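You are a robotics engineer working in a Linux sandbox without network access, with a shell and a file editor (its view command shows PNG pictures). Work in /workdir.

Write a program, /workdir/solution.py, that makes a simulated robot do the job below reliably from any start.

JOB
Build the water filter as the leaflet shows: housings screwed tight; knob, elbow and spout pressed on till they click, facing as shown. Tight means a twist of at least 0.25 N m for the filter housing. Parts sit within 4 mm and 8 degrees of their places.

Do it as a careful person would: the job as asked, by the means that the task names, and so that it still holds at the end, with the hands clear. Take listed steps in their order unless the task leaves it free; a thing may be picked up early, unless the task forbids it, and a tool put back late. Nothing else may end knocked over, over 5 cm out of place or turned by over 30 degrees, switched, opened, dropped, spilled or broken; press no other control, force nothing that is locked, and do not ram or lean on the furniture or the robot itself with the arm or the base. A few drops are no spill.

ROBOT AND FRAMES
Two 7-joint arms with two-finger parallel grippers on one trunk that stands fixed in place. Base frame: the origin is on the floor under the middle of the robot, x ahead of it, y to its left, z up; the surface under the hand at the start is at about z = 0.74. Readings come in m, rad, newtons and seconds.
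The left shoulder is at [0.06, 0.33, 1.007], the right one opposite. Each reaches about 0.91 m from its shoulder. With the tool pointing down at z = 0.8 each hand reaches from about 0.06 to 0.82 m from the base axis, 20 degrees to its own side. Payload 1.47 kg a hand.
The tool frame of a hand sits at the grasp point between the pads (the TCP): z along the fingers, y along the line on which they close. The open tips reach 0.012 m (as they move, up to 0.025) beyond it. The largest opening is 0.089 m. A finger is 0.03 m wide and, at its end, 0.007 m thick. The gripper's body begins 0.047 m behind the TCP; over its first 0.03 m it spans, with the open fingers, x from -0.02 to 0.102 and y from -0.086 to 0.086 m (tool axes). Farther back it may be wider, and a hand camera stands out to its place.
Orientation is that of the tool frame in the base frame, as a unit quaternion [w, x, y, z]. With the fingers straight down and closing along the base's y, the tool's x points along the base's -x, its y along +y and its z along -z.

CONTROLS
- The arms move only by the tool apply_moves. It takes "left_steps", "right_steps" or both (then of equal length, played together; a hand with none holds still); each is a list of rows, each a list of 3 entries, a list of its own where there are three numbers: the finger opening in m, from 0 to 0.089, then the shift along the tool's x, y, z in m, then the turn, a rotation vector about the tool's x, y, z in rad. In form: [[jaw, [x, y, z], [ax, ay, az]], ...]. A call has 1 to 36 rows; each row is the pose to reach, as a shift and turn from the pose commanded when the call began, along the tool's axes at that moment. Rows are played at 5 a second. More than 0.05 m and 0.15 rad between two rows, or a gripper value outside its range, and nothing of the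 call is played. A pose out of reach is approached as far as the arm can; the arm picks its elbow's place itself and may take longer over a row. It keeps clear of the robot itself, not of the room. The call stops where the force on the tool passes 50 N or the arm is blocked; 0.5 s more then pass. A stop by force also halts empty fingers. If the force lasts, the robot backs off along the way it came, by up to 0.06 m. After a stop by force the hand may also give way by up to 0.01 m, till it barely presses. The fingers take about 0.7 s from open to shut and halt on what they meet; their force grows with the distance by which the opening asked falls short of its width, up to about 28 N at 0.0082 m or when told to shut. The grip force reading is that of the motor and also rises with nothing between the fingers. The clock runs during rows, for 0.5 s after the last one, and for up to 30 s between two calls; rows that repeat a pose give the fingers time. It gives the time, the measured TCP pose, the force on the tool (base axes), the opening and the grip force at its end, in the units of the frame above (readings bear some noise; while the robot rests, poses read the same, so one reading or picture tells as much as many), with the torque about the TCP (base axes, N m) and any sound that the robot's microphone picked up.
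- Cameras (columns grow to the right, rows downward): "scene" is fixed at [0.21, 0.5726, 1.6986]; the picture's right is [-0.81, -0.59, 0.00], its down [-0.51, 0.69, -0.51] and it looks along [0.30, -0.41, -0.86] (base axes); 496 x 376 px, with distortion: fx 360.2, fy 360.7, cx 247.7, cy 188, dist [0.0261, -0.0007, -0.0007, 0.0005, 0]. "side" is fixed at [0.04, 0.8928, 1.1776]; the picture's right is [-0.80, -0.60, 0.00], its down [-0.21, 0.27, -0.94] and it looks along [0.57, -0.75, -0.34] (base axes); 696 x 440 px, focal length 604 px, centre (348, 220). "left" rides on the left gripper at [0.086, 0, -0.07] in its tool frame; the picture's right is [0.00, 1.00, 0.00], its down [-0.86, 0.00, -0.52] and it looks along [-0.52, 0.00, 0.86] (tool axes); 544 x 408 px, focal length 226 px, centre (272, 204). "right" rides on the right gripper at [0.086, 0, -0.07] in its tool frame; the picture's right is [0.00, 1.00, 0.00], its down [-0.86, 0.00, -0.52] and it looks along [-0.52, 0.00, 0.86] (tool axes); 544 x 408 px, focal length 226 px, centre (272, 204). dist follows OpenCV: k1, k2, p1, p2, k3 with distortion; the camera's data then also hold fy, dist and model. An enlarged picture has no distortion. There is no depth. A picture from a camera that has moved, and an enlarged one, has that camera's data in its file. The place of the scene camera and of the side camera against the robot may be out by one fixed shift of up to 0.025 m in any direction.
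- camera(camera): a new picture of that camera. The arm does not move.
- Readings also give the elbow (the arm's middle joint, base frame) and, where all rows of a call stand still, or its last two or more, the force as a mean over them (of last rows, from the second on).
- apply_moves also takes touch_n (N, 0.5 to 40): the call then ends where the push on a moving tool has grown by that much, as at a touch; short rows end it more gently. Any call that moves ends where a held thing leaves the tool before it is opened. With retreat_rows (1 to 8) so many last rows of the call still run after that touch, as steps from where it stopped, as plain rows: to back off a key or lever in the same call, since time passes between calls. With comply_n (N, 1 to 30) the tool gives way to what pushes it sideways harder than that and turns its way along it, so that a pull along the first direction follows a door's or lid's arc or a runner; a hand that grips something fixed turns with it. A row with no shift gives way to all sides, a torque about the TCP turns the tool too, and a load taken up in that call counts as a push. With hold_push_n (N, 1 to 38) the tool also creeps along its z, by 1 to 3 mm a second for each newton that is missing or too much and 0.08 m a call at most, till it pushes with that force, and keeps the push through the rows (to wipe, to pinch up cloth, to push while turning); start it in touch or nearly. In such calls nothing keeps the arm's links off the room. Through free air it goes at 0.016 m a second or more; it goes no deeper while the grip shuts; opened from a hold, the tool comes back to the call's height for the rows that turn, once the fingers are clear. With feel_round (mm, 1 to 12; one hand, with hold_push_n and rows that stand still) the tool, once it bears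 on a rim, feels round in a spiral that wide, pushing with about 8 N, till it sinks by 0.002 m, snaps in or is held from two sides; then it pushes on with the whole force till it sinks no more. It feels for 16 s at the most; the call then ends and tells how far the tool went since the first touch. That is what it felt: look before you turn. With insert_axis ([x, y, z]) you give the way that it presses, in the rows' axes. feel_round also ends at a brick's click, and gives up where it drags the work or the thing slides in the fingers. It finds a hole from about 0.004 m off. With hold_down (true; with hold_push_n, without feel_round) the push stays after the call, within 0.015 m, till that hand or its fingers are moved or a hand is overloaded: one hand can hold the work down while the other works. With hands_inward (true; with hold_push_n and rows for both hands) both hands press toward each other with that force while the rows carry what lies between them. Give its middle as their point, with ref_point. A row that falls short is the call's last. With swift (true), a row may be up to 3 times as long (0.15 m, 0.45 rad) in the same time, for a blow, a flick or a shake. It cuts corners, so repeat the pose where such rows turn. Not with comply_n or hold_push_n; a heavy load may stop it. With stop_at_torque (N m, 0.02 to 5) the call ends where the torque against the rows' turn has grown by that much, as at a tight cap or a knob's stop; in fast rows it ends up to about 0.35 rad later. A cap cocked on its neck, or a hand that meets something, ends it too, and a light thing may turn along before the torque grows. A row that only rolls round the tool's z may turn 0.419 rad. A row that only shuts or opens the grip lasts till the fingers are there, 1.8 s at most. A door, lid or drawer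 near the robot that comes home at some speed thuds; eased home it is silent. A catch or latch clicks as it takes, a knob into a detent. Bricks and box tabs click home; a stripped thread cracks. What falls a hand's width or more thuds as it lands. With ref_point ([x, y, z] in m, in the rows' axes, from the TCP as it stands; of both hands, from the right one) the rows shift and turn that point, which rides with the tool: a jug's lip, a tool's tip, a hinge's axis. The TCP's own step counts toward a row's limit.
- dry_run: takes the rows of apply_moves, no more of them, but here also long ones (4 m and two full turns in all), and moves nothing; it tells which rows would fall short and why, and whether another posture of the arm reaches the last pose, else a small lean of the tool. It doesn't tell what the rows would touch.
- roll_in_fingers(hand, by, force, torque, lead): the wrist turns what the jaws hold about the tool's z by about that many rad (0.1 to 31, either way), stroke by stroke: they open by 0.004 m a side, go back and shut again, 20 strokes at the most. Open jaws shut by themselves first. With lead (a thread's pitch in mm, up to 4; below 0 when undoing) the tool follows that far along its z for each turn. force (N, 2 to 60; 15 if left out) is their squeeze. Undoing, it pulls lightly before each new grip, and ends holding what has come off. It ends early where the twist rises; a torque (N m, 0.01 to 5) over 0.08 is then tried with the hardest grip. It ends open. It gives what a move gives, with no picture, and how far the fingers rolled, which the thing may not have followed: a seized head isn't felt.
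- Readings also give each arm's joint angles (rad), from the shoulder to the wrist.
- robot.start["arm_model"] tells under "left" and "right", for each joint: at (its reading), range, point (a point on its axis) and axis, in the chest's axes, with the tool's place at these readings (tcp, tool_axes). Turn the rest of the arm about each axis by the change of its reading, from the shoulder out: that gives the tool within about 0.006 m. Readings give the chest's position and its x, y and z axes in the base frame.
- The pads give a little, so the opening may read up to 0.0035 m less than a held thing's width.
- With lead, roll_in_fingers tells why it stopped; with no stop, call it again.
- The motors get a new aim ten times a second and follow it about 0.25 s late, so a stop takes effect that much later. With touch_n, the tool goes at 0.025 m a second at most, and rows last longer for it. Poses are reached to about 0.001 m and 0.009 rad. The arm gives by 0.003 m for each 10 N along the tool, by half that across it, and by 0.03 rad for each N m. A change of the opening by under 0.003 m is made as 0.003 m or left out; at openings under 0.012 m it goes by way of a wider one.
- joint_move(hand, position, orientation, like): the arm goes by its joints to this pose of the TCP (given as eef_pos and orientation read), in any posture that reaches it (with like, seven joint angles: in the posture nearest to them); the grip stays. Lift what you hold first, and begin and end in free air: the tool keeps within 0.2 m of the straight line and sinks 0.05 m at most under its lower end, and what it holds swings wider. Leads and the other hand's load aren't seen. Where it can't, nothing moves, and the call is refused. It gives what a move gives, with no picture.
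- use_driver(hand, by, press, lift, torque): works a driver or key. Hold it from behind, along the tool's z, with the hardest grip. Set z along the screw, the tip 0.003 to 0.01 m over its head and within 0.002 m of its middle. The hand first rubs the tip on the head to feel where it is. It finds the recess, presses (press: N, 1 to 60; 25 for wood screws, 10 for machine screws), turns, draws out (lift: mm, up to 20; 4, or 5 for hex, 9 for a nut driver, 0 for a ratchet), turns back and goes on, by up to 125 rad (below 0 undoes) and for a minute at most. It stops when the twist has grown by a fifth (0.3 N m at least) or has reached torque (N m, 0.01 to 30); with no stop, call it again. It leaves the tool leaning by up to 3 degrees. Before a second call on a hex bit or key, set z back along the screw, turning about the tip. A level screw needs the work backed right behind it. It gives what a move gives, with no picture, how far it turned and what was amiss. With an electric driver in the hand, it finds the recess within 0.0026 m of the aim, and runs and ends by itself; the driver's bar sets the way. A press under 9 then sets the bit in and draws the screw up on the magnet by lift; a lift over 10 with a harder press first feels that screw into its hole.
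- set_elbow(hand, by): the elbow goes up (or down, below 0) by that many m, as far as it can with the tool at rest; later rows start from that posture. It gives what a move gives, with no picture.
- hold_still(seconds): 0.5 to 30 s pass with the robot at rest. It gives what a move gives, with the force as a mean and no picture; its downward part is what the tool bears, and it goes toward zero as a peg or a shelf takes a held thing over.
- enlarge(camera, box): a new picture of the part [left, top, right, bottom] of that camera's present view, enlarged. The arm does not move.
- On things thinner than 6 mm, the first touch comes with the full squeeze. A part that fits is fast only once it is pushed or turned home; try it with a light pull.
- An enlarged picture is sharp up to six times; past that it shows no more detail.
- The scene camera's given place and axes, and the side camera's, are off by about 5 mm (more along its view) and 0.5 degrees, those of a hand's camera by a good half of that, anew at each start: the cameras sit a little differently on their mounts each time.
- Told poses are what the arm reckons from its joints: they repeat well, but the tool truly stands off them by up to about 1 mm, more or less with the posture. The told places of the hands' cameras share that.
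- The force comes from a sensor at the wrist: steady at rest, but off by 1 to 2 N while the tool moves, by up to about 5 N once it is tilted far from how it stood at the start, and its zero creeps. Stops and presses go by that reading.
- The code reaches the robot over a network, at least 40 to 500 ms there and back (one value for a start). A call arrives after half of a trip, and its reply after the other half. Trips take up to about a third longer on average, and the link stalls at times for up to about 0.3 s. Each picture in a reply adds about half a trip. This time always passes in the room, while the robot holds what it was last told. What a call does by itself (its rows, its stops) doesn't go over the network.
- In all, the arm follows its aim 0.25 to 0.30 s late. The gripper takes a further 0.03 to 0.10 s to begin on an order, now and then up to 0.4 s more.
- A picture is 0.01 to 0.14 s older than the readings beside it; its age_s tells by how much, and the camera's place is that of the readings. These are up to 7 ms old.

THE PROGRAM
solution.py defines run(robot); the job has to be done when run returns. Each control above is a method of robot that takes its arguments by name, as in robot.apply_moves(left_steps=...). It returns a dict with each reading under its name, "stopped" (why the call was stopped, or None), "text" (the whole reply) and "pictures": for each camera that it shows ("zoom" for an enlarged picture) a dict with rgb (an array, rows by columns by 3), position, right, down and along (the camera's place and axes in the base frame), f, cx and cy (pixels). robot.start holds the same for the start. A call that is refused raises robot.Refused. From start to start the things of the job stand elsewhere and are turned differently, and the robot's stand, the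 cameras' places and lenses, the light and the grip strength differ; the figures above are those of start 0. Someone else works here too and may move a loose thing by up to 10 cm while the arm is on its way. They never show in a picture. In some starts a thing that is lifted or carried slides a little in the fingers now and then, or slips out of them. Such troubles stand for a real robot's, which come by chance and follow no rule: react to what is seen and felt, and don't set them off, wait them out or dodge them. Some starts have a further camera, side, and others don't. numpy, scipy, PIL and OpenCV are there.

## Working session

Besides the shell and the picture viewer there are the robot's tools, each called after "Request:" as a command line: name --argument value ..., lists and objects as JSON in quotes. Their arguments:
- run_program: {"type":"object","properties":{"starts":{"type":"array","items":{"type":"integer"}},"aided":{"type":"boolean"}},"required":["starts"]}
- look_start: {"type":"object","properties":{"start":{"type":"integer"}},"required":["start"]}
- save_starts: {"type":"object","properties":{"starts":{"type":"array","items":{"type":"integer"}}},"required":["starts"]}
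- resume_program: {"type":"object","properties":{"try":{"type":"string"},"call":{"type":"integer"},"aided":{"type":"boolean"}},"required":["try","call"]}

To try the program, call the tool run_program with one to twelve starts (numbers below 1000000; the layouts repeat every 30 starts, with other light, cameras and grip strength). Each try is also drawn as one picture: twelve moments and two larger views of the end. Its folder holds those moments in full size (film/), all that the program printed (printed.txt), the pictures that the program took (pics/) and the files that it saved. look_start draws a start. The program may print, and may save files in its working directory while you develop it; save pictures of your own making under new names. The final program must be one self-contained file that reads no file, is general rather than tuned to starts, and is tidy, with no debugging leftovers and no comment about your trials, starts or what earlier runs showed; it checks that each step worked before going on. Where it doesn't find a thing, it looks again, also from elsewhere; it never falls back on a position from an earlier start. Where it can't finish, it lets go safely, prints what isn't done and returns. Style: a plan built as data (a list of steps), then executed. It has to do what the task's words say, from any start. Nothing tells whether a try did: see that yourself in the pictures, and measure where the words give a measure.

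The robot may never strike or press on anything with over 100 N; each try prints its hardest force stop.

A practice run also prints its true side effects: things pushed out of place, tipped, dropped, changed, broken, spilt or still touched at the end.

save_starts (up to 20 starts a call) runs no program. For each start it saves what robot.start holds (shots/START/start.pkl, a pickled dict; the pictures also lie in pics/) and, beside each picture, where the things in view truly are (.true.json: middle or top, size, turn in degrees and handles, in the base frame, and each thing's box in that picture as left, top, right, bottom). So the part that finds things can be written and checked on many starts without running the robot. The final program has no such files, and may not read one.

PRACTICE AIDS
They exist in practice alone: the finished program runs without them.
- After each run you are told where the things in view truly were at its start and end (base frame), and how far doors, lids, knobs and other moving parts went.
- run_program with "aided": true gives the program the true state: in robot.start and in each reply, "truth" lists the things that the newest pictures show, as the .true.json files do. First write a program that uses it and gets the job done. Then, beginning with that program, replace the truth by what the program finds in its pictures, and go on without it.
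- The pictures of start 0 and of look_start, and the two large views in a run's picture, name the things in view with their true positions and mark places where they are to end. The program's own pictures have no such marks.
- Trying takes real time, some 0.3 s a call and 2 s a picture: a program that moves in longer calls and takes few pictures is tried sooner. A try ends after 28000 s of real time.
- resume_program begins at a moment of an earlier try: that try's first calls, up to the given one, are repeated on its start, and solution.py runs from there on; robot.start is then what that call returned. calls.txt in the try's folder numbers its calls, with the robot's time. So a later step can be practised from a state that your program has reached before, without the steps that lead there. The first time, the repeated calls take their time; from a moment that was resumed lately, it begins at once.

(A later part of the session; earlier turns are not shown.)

Request:
run_program --starts '[0,1,2,3,4,5,7,8]' --aided true

```text
start 0: the program ran to its end; ended at 335 s after 134 calls; force stops 0; side effects: none; picture: runs/015_start0/film.png
truly, at the start (base frame, m): sealing ring middle [0.717, 0.11, 0.762], turned -94.0 degrees; white cartridge middle [0.474, 0.524, 0.777], turned 176.0 degrees; end plug middle [0.429, 0.314, 0.749], turned 124.0 degrees; sealing ring middle [0.711, 0.025, 0.762], turned -94.0 degrees; black cartridge middle [0.638, 0.265, 0.777], turned -27.0 degrees; end plug middle [0.43, 0.169, 0.749], turned 24.0 degrees; sealing ring middle [0.705, -0.06, 0.762], turned -94.0 degrees; blue cartridge middle [0.56, 0.388, 0.777], turned 143.0 degrees; end plug middle [0.752, 0.371, 0.749], turned -52.0 degrees; drip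 cup middle [0.831, 0.449, 0.75], turned 58.0 degrees; drip grate middle [0.601, 0.532, 0.747], turned 105.0 degrees; filter housing middle [0.525, -0.185, 0.789], turned -90.0 degrees; filter housing middle [0.351, -0.035, 0.767], turned 85.0 degrees; filter housing middle [0.329, -0.185, 0.767], turned -130.0 degrees; tap knob middle [0.765, -0.244, 0.749], turned 132.0 degrees; inlet elbow middle [0.449, -0.351, 0.748], turned -37.0 degrees
truly, at the end (base frame, m): sealing ring middle [0.715, 0.11, 0.762], turned -90.0 degrees; white cartridge middle [0.474, 0.524, 0.777], turned 176.0 degrees; end plug middle [0.429, 0.314, 0.749], turned 124.0 degrees; sealing ring middle [0.589, 0.17, 0.783], turned -108.0 degrees; black cartridge middle [0.638, 0.265, 0.777], turned -27.0 degrees; end plug middle [0.43, 0.169, 0.749], turned 24.0 degrees; sealing ring middle [0.705, -0.061, 0.762], turned -94.0 degrees; blue cartridge middle [0.56, 0.388, 0.777], turned 143.0 degrees; end plug middle [0.752, 0.371, 0.749], turned -52.0 degrees; drip cup middle [0.831, 0.449, 0.75], turned 58.0 degrees; drip grate middle [0.601, 0.532, 0.747], turned 105.0 degrees; filter housing middle [0.525, -0.185, 0.789], turned -90.0 degrees; filter housing middle [0.351, -0.035, 0.767], turned 85.0 degrees; filter housing middle [0.329, -0.185, 0.767], turned -130.0 degrees; tap knob middle [0.765, -0.244, 0.749], turned 132.0 degrees; inlet elbow middle [0.449, -0.351, 0.748], turned -37.0 degrees
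/workdir/runs/015_start0
ring round the left neck: the sealing ring did not come between the fingers
ring round the left neck: the sealing ring does not sit in its place
ring round the left neck: the sealing ring did not come between the fingers
ring round the left neck: no hand can take the sealing ring there
ring round the left neck: no hand can take the sealing ring there
ring round the left neck: no hand can take the sealing ring there
ring round the left neck: no hand can take the sealing ring there
Not done: ring round the left neck; ring round the middle neck; ring round the right neck; white cartridge into the left neck; black cartridge into the middle neck; blue cartridge into the right neck; plug into the white cartridge; plug into the black cartridge; plug into the blue cartridge; housing screwed onto the left neck; housing screwed onto the middle neck; housing screwed onto the right neck; knob pressed onto the valve; elbow pressed into the inlet; cup into its seat; grate onto the cup; spout pressed into the outlet

start 1: the program ran to its end; ended at 257 s after 126 calls; force stops 0; side effects: none; picture: runs/015_start1/film.png
truly, at the start (base frame, m): sealing ring middle [0.743, 0.065, 0.762], turned -91.0 degrees; white cartridge middle [0.347, 0.234, 0.777], turned -57.0 degrees; end plug middle [0.693, 0.209, 0.749], turned -163.0 degrees; sealing ring middle [0.742, -0.02, 0.762], turned -91.0 degrees; black cartridge middle [0.752, 0.295, 0.777], turned -139.0 degrees; end plug middle [0.633, 0.396, 0.749], turned -72.0 degrees; sealing ring middle [0.742, -0.105, 0.762], turned -91.0 degrees; blue cartridge middle [0.453, 0.379, 0.777], turned 69.0 degrees; end plug middle [0.608, 0.204, 0.749], turned 66.0 degrees; drip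 cup middle [0.534, 0.303, 0.75], turned -17.0 degrees; drip grate middle [0.526, 0.2, 0.747], turned -97.0 degrees; filter housing middle [0.551, -0.514, 0.767], turned 179.0 degrees; filter housing middle [0.304, -0.363, 0.767], turned -90.0 degrees; filter housing middle [0.418, -0.343, 0.767], turned -81.0 degrees; tap knob middle [0.712, -0.227, 0.749], turned 21.0 degrees; inlet elbow middle [0.426, -0.076, 0.748], turned -66.0 degrees
truly, at the end (base frame, m): sealing ring middle [0.591, 0.069, 0.784], turned -14.0 degrees; white cartridge middle [0.347, 0.234, 0.777], turned -57.0 degrees; end plug middle [0.693, 0.209, 0.749], turned -163.0 degrees; sealing ring middle [0.589, -0.015, 0.783], turned -16.0 degrees; black cartridge middle [0.752, 0.295, 0.777], turned -139.0 degrees; end plug middle [0.633, 0.396, 0.749], turned -72.0 degrees; sealing ring middle [0.741, -0.104, 0.762], turned -91.0 degrees; blue cartridge middle [0.453, 0.379, 0.777], turned 69.0 degrees; end plug middle [0.608, 0.204, 0.749], turned 66.0 degrees; drip cup middle [0.534, 0.303, 0.75], turned -17.0 degrees; drip grate middle [0.526, 0.2, 0.747], turned -97.0 degrees; filter housing middle [0.551, -0.514, 0.767], turned 179.0 degrees; filter housing middle [0.304, -0.363, 0.767], turned -90.0 degrees; filter housing middle [0.418, -0.343, 0.767], turned -81.0 degrees; tap knob middle [0.712, -0.227, 0.749], turned 21.0 degrees; inlet elbow middle [0.426, -0.076, 0.748], turned -66.0 degrees
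/workdir/runs/015_start1
ring round the middle neck: the sealing ring did not come between the fingers
ring round the right neck: no hand can take the sealing ring there
ring round the right neck: no hand can take the sealing ring there
ring round the right neck: no hand can take the sealing ring there
ring round the right neck: no hand can take the sealing ring there
ring round the right neck: no hand can take the sealing ring there
ring round the right neck: no hand can take the sealing ring there
ring round the right neck: no hand can take the sealing ring there
Not done: ring round the right neck; white cartridge into the left neck; black cartridge into the middle neck; blue cartridge into the right neck; plug into the white cartridge; plug into the black cartridge; plug into the blue cartridge; housing screwed onto the left neck; housing screwed onto the middle neck; housing screwed onto the right neck; knob pressed onto the valve; elbow pressed into the inlet; cup into its seat; grate onto the cup; spout pressed into the outlet

start 2: the program crashed; ended at 1408 s after 637 calls; force stops 0; side effects: none; picture: runs/015_start2/film.png
truly, at the start (base frame, m): sealing ring middle [0.755, 0.263, 0.762], turned -88.0 degrees; white cartridge middle [0.407, 0.552, 0.777], turned 6.0 degrees; end plug middle [0.422, 0.393, 0.749], turned -151.0 degrees; sealing ring middle [0.758, 0.178, 0.762], turned -88.0 degrees; black cartridge middle [0.707, 0.559, 0.777], turned 94.0 degrees; end plug middle [0.595, 0.372, 0.749], turned 98.0 degrees; sealing ring middle [0.761, 0.093, 0.762], turned -88.0 degrees; blue cartridge middle [0.538, 0.547, 0.777], turned -118.0 degrees; end plug middle [0.51, 0.473, 0.749], turned 147.0 degrees; drip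 cup middle [0.766, 0.416, 0.75], turned 75.0 degrees; drip grate middle [0.785, 0.534, 0.747], turned 150.0 degrees; filter housing middle [0.588, -0.098, 0.767], turned -91.0 degrees; filter housing middle [0.378, -0.124, 0.767], turned -69.0 degrees; filter housing middle [0.496, -0.107, 0.767], turned 108.0 degrees; tap knob middle [0.79, -0.085, 0.749], turned 24.0 degrees; inlet elbow middle [0.637, -0.278, 0.748], turned -79.0 degrees
truly, at the end (base frame, m): sealing ring middle [0.638, 0.27, 0.774], turned 27.0 degrees; white cartridge middle [0.639, 0.269, 0.809], turned -40.0 degrees; end plug middle [0.638, 0.185, 0.847], turned 180.0 degrees; sealing ring middle [0.638, 0.185, 0.774], turned 26.0 degrees; black cartridge middle [0.638, 0.184, 0.809], turned 94.0 degrees; end plug middle [0.638, 0.269, 0.847], turned 83.0 degrees; sealing ring middle [0.639, 0.1, 0.774], turned -156.0 degrees; blue cartridge middle [0.639, 0.099, 0.809], turned -163.0 degrees; end plug middle [0.639, 0.099, 0.847], turned 103.0 degrees; drip cup middle [0.579, 0.019, 0.782], turned 84.0 degrees; drip grate middle [0.579, 0.019, 0.793], turned 180.0 degrees; filter housing middle [0.639, 0.099, 0.825], turned -153.0 degrees; filter housing middle [0.639, 0.184, 0.825], turned -131.0 degrees; filter housing middle [0.639, 0.269, 0.825], turned -130.0 degrees; tap knob middle [0.568, 0.1, 0.786], turned 67.0 degrees; inlet elbow middle [0.568, 0.295, 0.795], turned -92.0 degrees
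/workdir/runs/015_start2
elbow pressed into the inlet: the inlet elbow slipped out of the fingers
cup into its seat: the drip cup does not go in
grate onto the cup: the left hand met something
spout pressed into the outlet: the spout slipped out of the fingers
Traceback (most recent call last):
  File "solution.py", line 1600, in run
    worker.recover()
    ~~~~~~~~~~~~~~^^
  File "solution.py", line 1466, in recover
    self.find_again(self.lost.pop())
    ~~~~~~~~~~~~~~~^^^^^^^^^^^^^^^^^
  File "solution.py", line 1351, in find_again
    if not self.scene.search([thing], views):
           ~~~~~~~~~~~~~~~~~^^^^^^^^^^^^^^^^
  File "solution.py", line 830, in search
    for find in self.candidates(kind, colours, views, kinds.count(kind) + 4, wanted, **how)]
                ~~~~~~~~~~~~~~~^^^^^^^^^^^^^^^^^^^^^^^^^^^^^^^^^^^^^^^^^^^^^^^^^^^^^^^^^^^^
  File "solution.py", line 793, in candidates
    for poses in colours.places(kind, rests or [shift(z=TABLE) @ T for T in kind.rests], yaws):
                 ~~~~~~~~~~~~~~^^^^^^^^^^^^^^^^^^^^^^^^^^^^^^^^^^^^^^^^^^^^^^^^^^^^^^^^^^^^^^^
  File "solution.py", line 661, in places
    best = cv2.GaussianBlur(np.concatenate(matches).max(0), (0, 0), 0.8)
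                            ~~~~~~~~~~~~~~^^^^^^^^^
ValueError: need at least one array to concatenate

start 3: the program ran to its end; ended at 316 s after 118 calls; force stops 0; side effects: none; picture: runs/015_start3/film.png
truly, at the start (base frame, m): sealing ring middle [0.709, 0.132, 0.762], turned -88.0 degrees; white cartridge middle [0.538, 0.283, 0.777], turned 51.0 degrees; end plug middle [0.59, 0.4, 0.749], turned 114.0 degrees; sealing ring middle [0.712, 0.047, 0.762], turned -88.0 degrees; black cartridge middle [0.839, 0.448, 0.777], turned 147.0 degrees; end plug middle [0.477, 0.38, 0.749], turned -17.0 degrees; sealing ring middle [0.714, -0.038, 0.762], turned -88.0 degrees; blue cartridge middle [0.426, 0.031, 0.777], turned 86.0 degrees; end plug middle [0.548, 0.495, 0.749], turned -10.0 degrees; drip cup middle [0.699, 0.261, 0.75], turned 117.0 degrees; drip grate middle [0.703, 0.43, 0.747], turned -165.0 degrees; filter housing middle [0.463, -0.312, 0.767], turned 2.0 degrees; filter housing middle [0.461, -0.22, 0.767], turned -14.0 degrees; filter housing middle [0.624, -0.438, 0.767], turned 58.0 degrees; tap knob middle [0.335, -0.007, 0.749], turned 137.0 degrees; inlet elbow middle [0.692, -0.421, 0.748], turned 47.0 degrees
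truly, at the end (base frame, m): sealing ring middle [0.591, 0.17, 0.774], turned -47.0 degrees; white cartridge middle [0.538, 0.283, 0.777], turned 51.0 degrees; end plug middle [0.59, 0.4, 0.749], turned 114.0 degrees; sealing ring middle [0.71, 0.046, 0.762], turned -93.0 degrees; black cartridge middle [0.839, 0.448, 0.777], turned 147.0 degrees; end plug middle [0.477, 0.38, 0.749], turned -17.0 degrees; sealing ring middle [0.714, -0.04, 0.762], turned -89.0 degrees; blue cartridge middle [0.426, 0.031, 0.777], turned 86.0 degrees; end plug middle [0.548, 0.495, 0.749], turned -10.0 degrees; drip cup middle [0.699, 0.261, 0.75], turned 117.0 degrees; drip grate middle [0.703, 0.43, 0.747], turned -165.0 degrees; filter housing middle [0.463, -0.312, 0.767], turned 2.0 degrees; filter housing middle [0.461, -0.22, 0.767], turned -14.0 degrees; filter housing middle [0.624, -0.438, 0.767], turned 58.0 degrees; tap knob middle [0.335, -0.007, 0.749], turned 137.0 degrees; inlet elbow middle [0.692, -0.421, 0.748], turned 47.0 degrees
/workdir/runs/015_start3
ring round the middle neck: the sealing ring did not come between the fingers
ring round the middle neck: the sealing ring did not come between the fingers
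ring round the middle neck: no hand can take the sealing ring there
ring round the middle neck: no hand can take the sealing ring there
ring round the middle neck: no hand can take the sealing ring there
ring round the middle neck: no hand can take the sealing ring there
ring round the middle neck: no hand can take the sealing ring there
Not done: ring round the middle neck; ring round the right neck; white cartridge into the left neck; black cartridge into the middle neck; blue cartridge into the right neck; plug into the white cartridge; plug into the black cartridge; plug into the blue cartridge; housing screwed onto the left neck; housing screwed onto the middle neck; housing screwed onto the right neck; knob pressed onto the valve; elbow pressed into the inlet; cup into its seat; grate onto the cup; spout pressed into the outlet

start 4: the program crashed; ended at 1484 s after 624 calls; force stops 0; side effects: wf stand tipped; picture: runs/015_start4/film.png
truly, at the start (base frame, m): sealing ring middle [0.7, 0.034, 0.762], turned -90.0 degrees; white cartridge middle [0.773, 0.45, 0.777], turned -1.0 degrees; end plug middle [0.686, 0.26, 0.749], turned -145.0 degrees; sealing ring middle [0.7, -0.051, 0.762], turned -90.0 degrees; black cartridge middle [0.398, 0.341, 0.777], turned -147.0 degrees; end plug middle [0.644, 0.474, 0.749], turned 92.0 degrees; sealing ring middle [0.701, -0.136, 0.762], turned -90.0 degrees; blue cartridge middle [0.429, 0.071, 0.777], turned -6.0 degrees; end plug middle [0.745, 0.127, 0.749], turned 38.0 degrees; drip cup middle [0.623, 0.329, 0.75], turned -10.0 degrees; drip grate middle [0.345, 0.09, 0.747], turned 135.0 degrees; filter housing middle [0.388, -0.232, 0.767], turned -114.0 degrees; filter housing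 middle [0.39, -0.061, 0.767], turned -67.0 degrees; filter housing middle [0.367, -0.401, 0.767], turned 142.0 degrees; tap knob middle [0.735, -0.217, 0.749], turned -75.0 degrees; inlet elbow middle [0.592, -0.285, 0.76], turned -168.0 degrees
truly, at the end (base frame, m): sealing ring middle [0.591, -0.05, 0.774], turned -151.0 degrees; white cartridge middle [0.589, 0.12, 0.809], turned 14.0 degrees; end plug middle [0.589, 0.119, 0.847], turned -161.0 degrees; sealing ring middle [0.589, 0.036, 0.774], turned -152.0 degrees; black cartridge middle [0.589, 0.035, 0.809], turned -178.0 degrees; end plug middle [0.589, -0.05, 0.847], turned 32.0 degrees; sealing ring middle [0.589, 0.121, 0.774], turned -141.0 degrees; blue cartridge middle [0.589, -0.05, 0.809], turned -21.0 degrees; end plug middle [0.589, 0.035, 0.847], turned 53.0 degrees; drip cup middle [0.528, -0.13, 0.782], turned -54.0 degrees; drip grate middle [0.528, -0.13, 0.793], turned 135.0 degrees; filter housing middle [0.589, 0.12, 0.825], turned -146.0 degrees; filter housing middle [0.589, 0.035, 0.825], turned 39.0 degrees; filter housing middle [0.589, -0.05, 0.825], turned -18.0 degrees; tap knob middle [0.518, -0.05, 0.786], turned 167.0 degrees; inlet elbow middle [0.518, 0.145, 0.795], turned -90.0 degrees
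/workdir/runs/015_start4
ring round the middle neck: the sealing ring did not come between the fingers
ring round the middle neck: the sealing ring did not come between the fingers
ring round the right neck: the sealing ring has turned in the fingers
housing screwed onto the left neck: the filter housing is not where it was
housing screwed onto the middle neck: the filter housing has turned in the fingers
elbow pressed into the inlet: the right hand met something
spout pressed into the outlet: the spout slipped out of the fingers
Traceback (most recent call last):
  File "solution.py", line 1600, in run
    worker.recover()
    ~~~~~~~~~~~~~~^^
  File "solution.py", line 1466, in recover
    self.find_again(self.lost.pop())
    ~~~~~~~~~~~~~~~^^^^^^^^^^^^^^^^^
  File "solution.py", line 1351, in find_again
    if not self.scene.search([thing], views):
           ~~~~~~~~~~~~~~~~~^^^^^^^^^^^^^^^^
  File "solution.py", line 830, in search
    for find in self.candidates(kind, colours, views, kinds.count(kind) + 4, wanted, **how)]
                ~~~~~~~~~~~~~~~^^^^^^^^^^^^^^^^^^^^^^^^^^^^^^^^^^^^^^^^^^^^^^^^^^^^^^^^^^^^
  File "solution.py", line 793, in candidates
    for poses in colours.places(kind, rests or [shift(z=TABLE) @ T for T in kind.rests], yaws):
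                 ~~~~~~~~~~~~~~^^^^^^^^^^^^^^^^^^^^^^^^^^^^^^^^^^^^^^^^^^^^^^^^^^^^^^^^^^^^^^^
  File "solution.py", line 661, in places
    best = cv2.GaussianBlur(np.concatenate(matches).max(0), (0, 0), 0.8)
                            ~~~~~~~~~~~~~~^^^^^^^^^
ValueError: need at least one array to concatenate

start 5: the program crashed; ended at 1465 s after 673 calls; force stops 0; side effects: none; picture: runs/015_start5/film.png
truly, at the start (base frame, m): sealing ring middle [0.702, 0.243, 0.762], turned -88.0 degrees; white cartridge middle [0.583, 0.525, 0.777], turned -120.0 degrees; end plug middle [0.62, 0.354, 0.749], turned -96.0 degrees; sealing ring middle [0.705, 0.158, 0.762], turned -88.0 degrees; black cartridge middle [0.556, 0.383, 0.777], turned -89.0 degrees; end plug middle [0.517, 0.45, 0.749], turned 178.0 degrees; sealing ring middle [0.709, 0.073, 0.762], turned -88.0 degrees; blue cartridge middle [0.819, 0.44, 0.777], turned -66.0 degrees; end plug middle [0.413, 0.238, 0.749], turned 82.0 degrees; drip cup middle [0.702, 0.403, 0.75], turned 106.0 degrees; drip grate middle [0.467, 0.371, 0.747], turned -21.0 degrees; filter housing middle [0.548, -0.166, 0.767], turned -30.0 degrees; filter housing middle [0.335, -0.146, 0.767], turned -48.0 degrees; filter housing middle [0.531, -0.331, 0.767], turned 148.0 degrees; tap knob middle [0.815, -0.172, 0.749], turned 48.0 degrees; inlet elbow middle [0.412, -0.325, 0.748], turned 47.0 degrees
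truly, at the end (base frame, m): sealing ring middle [0.589, 0.219, 0.774], turned -13.0 degrees; white cartridge middle [0.589, 0.22, 0.809], turned -150.0 degrees; end plug middle [0.589, 0.22, 0.847], turned -111.0 degrees; sealing ring middle [0.589, 0.136, 0.774], turned -59.0 degrees; black cartridge middle [0.589, 0.135, 0.809], turned -105.0 degrees; end plug middle [0.589, 0.05, 0.847], turned 133.0 degrees; sealing ring middle [0.589, 0.051, 0.774], turned -156.0 degrees; blue cartridge middle [0.589, 0.05, 0.809], turned -51.0 degrees; end plug middle [0.589, 0.135, 0.847], turned 64.0 degrees; drip cup middle [0.529, -0.03, 0.782], turned 68.0 degrees; drip grate middle [0.528, -0.03, 0.793], turned -65.0 degrees; filter housing middle [0.59, 0.05, 0.825], turned -162.0 degrees; filter housing middle [0.589, 0.22, 0.825], turned -128.0 degrees; filter housing middle [0.589, 0.135, 0.825], turned 54.0 degrees; tap knob middle [0.519, 0.05, 0.786], turned 95.0 degrees; inlet elbow middle [0.518, 0.245, 0.795], turned -90.0 degrees
/workdir/runs/015_start5
ring round the right neck: the sealing ring did not come between the fingers
ring round the right neck: the left hand met something
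housing screwed onto the middle neck: the filter housing does not go in
spout pressed into the outlet: the spout did not click
spout pressed into the outlet: the spout is not where it was
Traceback (most recent call last):
  File "solution.py", line 1600, in run
    worker.recover()
    ~~~~~~~~~~~~~~^^
  File "solution.py", line 1466, in recover
    self.find_again(self.lost.pop())
    ~~~~~~~~~~~~~~~^^^^^^^^^^^^^^^^^
  File "solution.py", line 1351, in find_again
    if not self.scene.search([thing], views):
           ~~~~~~~~~~~~~~~~~^^^^^^^^^^^^^^^^
  File "solution.py", line 830, in search
    for find in self.candidates(kind, colours, views, kinds.count(kind) + 4, wanted, **how)]
                ~~~~~~~~~~~~~~~^^^^^^^^^^^^^^^^^^^^^^^^^^^^^^^^^^^^^^^^^^^^^^^^^^^^^^^^^^^^
  File "solution.py", line 793, in candidates
    for poses in colours.places(kind, rests or [shift(z=TABLE) @ T for T in kind.rests], yaws):
                 ~~~~~~~~~~~~~~^^^^^^^^^^^^^^^^^^^^^^^^^^^^^^^^^^^^^^^^^^^^^^^^^^^^^^^^^^^^^^^
  File "solution.py", line 661, in places
    best = cv2.GaussianBlur(np.concatenate(matches).max(0), (0, 0), 0.8)
                            ~~~~~~~~~~~~~~^^^^^^^^^
ValueError: need at least one array to concatenate

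start 7: the program ran to its end; ended at 263 s after 126 calls; force stops 0; side effects: none; picture: runs/015_start7/film.png
truly, at the start (base frame, m): sealing ring middle [0.703, 0.096, 0.762], turned -91.0 degrees; white cartridge middle [0.515, 0.325, 0.777], turned 95.0 degrees; end plug middle [0.714, 0.206, 0.749], turned -9.0 degrees; sealing ring middle [0.701, 0.011, 0.762], turned -91.0 degrees; black cartridge middle [0.544, 0.499, 0.777], turned -115.0 degrees; end plug middle [0.623, 0.497, 0.749], turned 150.0 degrees; sealing ring middle [0.699, -0.074, 0.762], turned -91.0 degrees; blue cartridge middle [0.344, 0.293, 0.777], turned 37.0 degrees; end plug middle [0.548, 0.403, 0.749], turned 125.0 degrees; drip cup middle [0.606, 0.326, 0.75], turned -96.0 degrees; drip grate middle [0.381, 0.162, 0.747], turned 2.0 degrees; filter housing middle [0.313, -0.262, 0.767], turned -127.0 degrees; filter housing middle [0.506, -0.201, 0.767], turned -67.0 degrees; filter housing middle [0.4, -0.442, 0.767], turned 17.0 degrees; tap knob middle [0.817, -0.194, 0.749], turned -128.0 degrees; inlet elbow middle [0.692, -0.201, 0.76], turned 72.0 degrees
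truly, at the end (base frame, m): sealing ring middle [0.591, 0.17, 0.783], turned -46.0 degrees; white cartridge middle [0.515, 0.325, 0.777], turned 95.0 degrees; end plug middle [0.714, 0.206, 0.749], turned -9.0 degrees; sealing ring middle [0.702, 0.009, 0.762], turned -89.0 degrees; black cartridge middle [0.544, 0.499, 0.777], turned -115.0 degrees; end plug middle [0.623, 0.497, 0.749], turned 150.0 degrees; sealing ring middle [0.59, 0.084, 0.783], turned -138.0 degrees; blue cartridge middle [0.344, 0.293, 0.777], turned 37.0 degrees; end plug middle [0.548, 0.403, 0.749], turned 125.0 degrees; drip cup middle [0.606, 0.326, 0.75], turned -96.0 degrees; drip grate middle [0.381, 0.162, 0.747], turned 2.0 degrees; filter housing middle [0.313, -0.262, 0.767], turned -127.0 degrees; filter housing middle [0.506, -0.201, 0.767], turned -67.0 degrees; filter housing middle [0.4, -0.442, 0.767], turned 17.0 degrees; tap knob middle [0.817, -0.194, 0.749], turned -128.0 degrees; inlet elbow middle [0.692, -0.201, 0.76], turned 72.0 degrees
/workdir/runs/015_start7
ring round the right neck: the sealing ring did not come between the fingers
ring round the right neck: no hand can take the sealing ring there
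ring round the right neck: no hand can take the sealing ring there
ring round the right neck: no hand can take the sealing ring there
ring round the right neck: no hand can take the sealing ring there
ring round the right neck: no hand can take the sealing ring there
ring round the right neck: no hand can take the sealing ring there
Not done: ring round the right neck; white cartridge into the left neck; black cartridge into the middle neck; blue cartridge into the right neck; plug into the white cartridge; plug into the black cartridge; plug into the blue cartridge; housing screwed onto the left neck; housing screwed onto the middle neck; housing screwed onto the right neck; knob pressed onto the valve; elbow pressed into the inlet; cup into its seat; grate onto the cup; spout pressed into the outlet

start 8: the program ran to its end; ended at 567 s after 194 calls; force stops 0; side effects: none; picture: runs/015_start8/film.png
truly, at the start (base frame, m): sealing ring middle [0.723, 0.14, 0.762], turned -91.0 degrees; white cartridge middle [0.596, 0.389, 0.777], turned -75.0 degrees; end plug middle [0.765, 0.432, 0.749], turned 90.0 degrees; sealing ring middle [0.721, 0.055, 0.762], turned -91.0 degrees; black cartridge middle [0.369, 0.389, 0.777], turned -177.0 degrees; end plug middle [0.807, 0.35, 0.749], turned -21.0 degrees; sealing ring middle [0.719, -0.03, 0.762], turned -91.0 degrees; blue cartridge middle [0.386, 0.153, 0.777], turned 14.0 degrees; end plug middle [0.548, 0.459, 0.749], turned -127.0 degrees; drip cup middle [0.701, 0.268, 0.75], turned 94.0 degrees; drip grate middle [0.696, 0.348, 0.747], turned 4.0 degrees; filter housing middle [0.32, -0.264, 0.767], turned 129.0 degrees; filter housing middle [0.476, -0.286, 0.789],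 turned -77.0 degrees; filter housing middle [0.393, -0.386, 0.767], turned -31.0 degrees; tap knob middle [0.523, -0.181, 0.749], turned -102.0 degrees; inlet elbow middle [0.421, -0.127, 0.748], turned 60.0 degrees
truly, at the end (base frame, m): sealing ring middle [0.722, 0.142, 0.762], turned -91.0 degrees; white cartridge middle [0.596, 0.389, 0.777], turned -75.0 degrees; end plug middle [0.765, 0.432, 0.749], turned 90.0 degrees; sealing ring middle [0.59, 0.17, 0.782], turned 166.0 degrees; black cartridge middle [0.369, 0.389, 0.777], turned -177.0 degrees; end plug middle [0.807, 0.35, 0.749], turned -21.0 degrees; sealing ring middle [0.719, -0.03, 0.762], turned -91.0 degrees; blue cartridge middle [0.386, 0.153, 0.777], turned 14.0 degrees; end plug middle [0.548, 0.459, 0.749], turned -127.0 degrees; drip cup middle [0.701, 0.268, 0.75], turned 94.0 degrees; drip grate middle [0.696, 0.348, 0.747], turned 4.0 degrees; filter housing middle [0.32, -0.264, 0.767], turned 129.0 degrees; filter housing middle [0.476, -0.286, 0.789], turned -77.0 degrees; filter housing middle [0.393, -0.386, 0.767], turned -31.0 degrees; tap knob middle [0.523, -0.181, 0.749], turned -102.0 degrees; inlet elbow middle [0.421, -0.127, 0.748], turned 60.0 degrees
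/workdir/runs/015_start8
ring round the left neck: the sealing ring did not come between the fingers
ring round the left neck: the sealing ring did not come between the fingers
ring round the left neck: the sealing ring did not come between the fingers
ring round the middle neck: the sealing ring is not where it was
ring round the middle neck: the sealing ring is not where it was
ring round the middle neck: the sealing ring is not where it was
ring round the middle neck: the sealing ring is not where it was
ring round the middle neck: the sealing ring is not where it was
ring round the middle neck: the sealing ring is not where it was
ring round the middle neck: the sealing ring is not where it was
Not done: ring round the middle neck; ring round the right neck; white cartridge into the left neck; black cartridge into the middle neck; blue cartridge into the right neck; plug into the white cartridge; plug into the black cartridge; plug into the blue cartridge; housing screwed onto the left neck; housing screwed onto the middle neck; housing screwed onto the right neck; knob pressed onto the valve; elbow pressed into the inlet; cup into its seat; grate onto the cup; spout pressed into the outlet
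```

```bash
cd /workdir && ls && wc -l src/*.py && ls runs | tail -30
```

```text
exp
pics
runs
shots
solution.py
src
start0
tools
   27 src/00_head.py
  188 src/10_geometry.py
   30 src/20_hand_model.py
  101 src/30_parts.py
  248 src/40_vision.py
  154 src/45_finding.py
  119 src/47_scene.py
  174 src/50_motion.py
  205 src/60_planning.py
  220 src/70_handling.py
  141 src/80_steps.py
 1607 total
010_start9
011_start0
012_start1
012_start10
012_start11
012_start12
012_start2
012_start3
012_start4
012_start5
012_start6
012_start7
012_start8
012_start9
013_start0
013_start1
013_start12
013_start3
013_start5
013_start6
014_start12
014_start6
015_start0
015_start1
015_start2
015_start3
015_start4
015_start5
015_start7
015_start8
```

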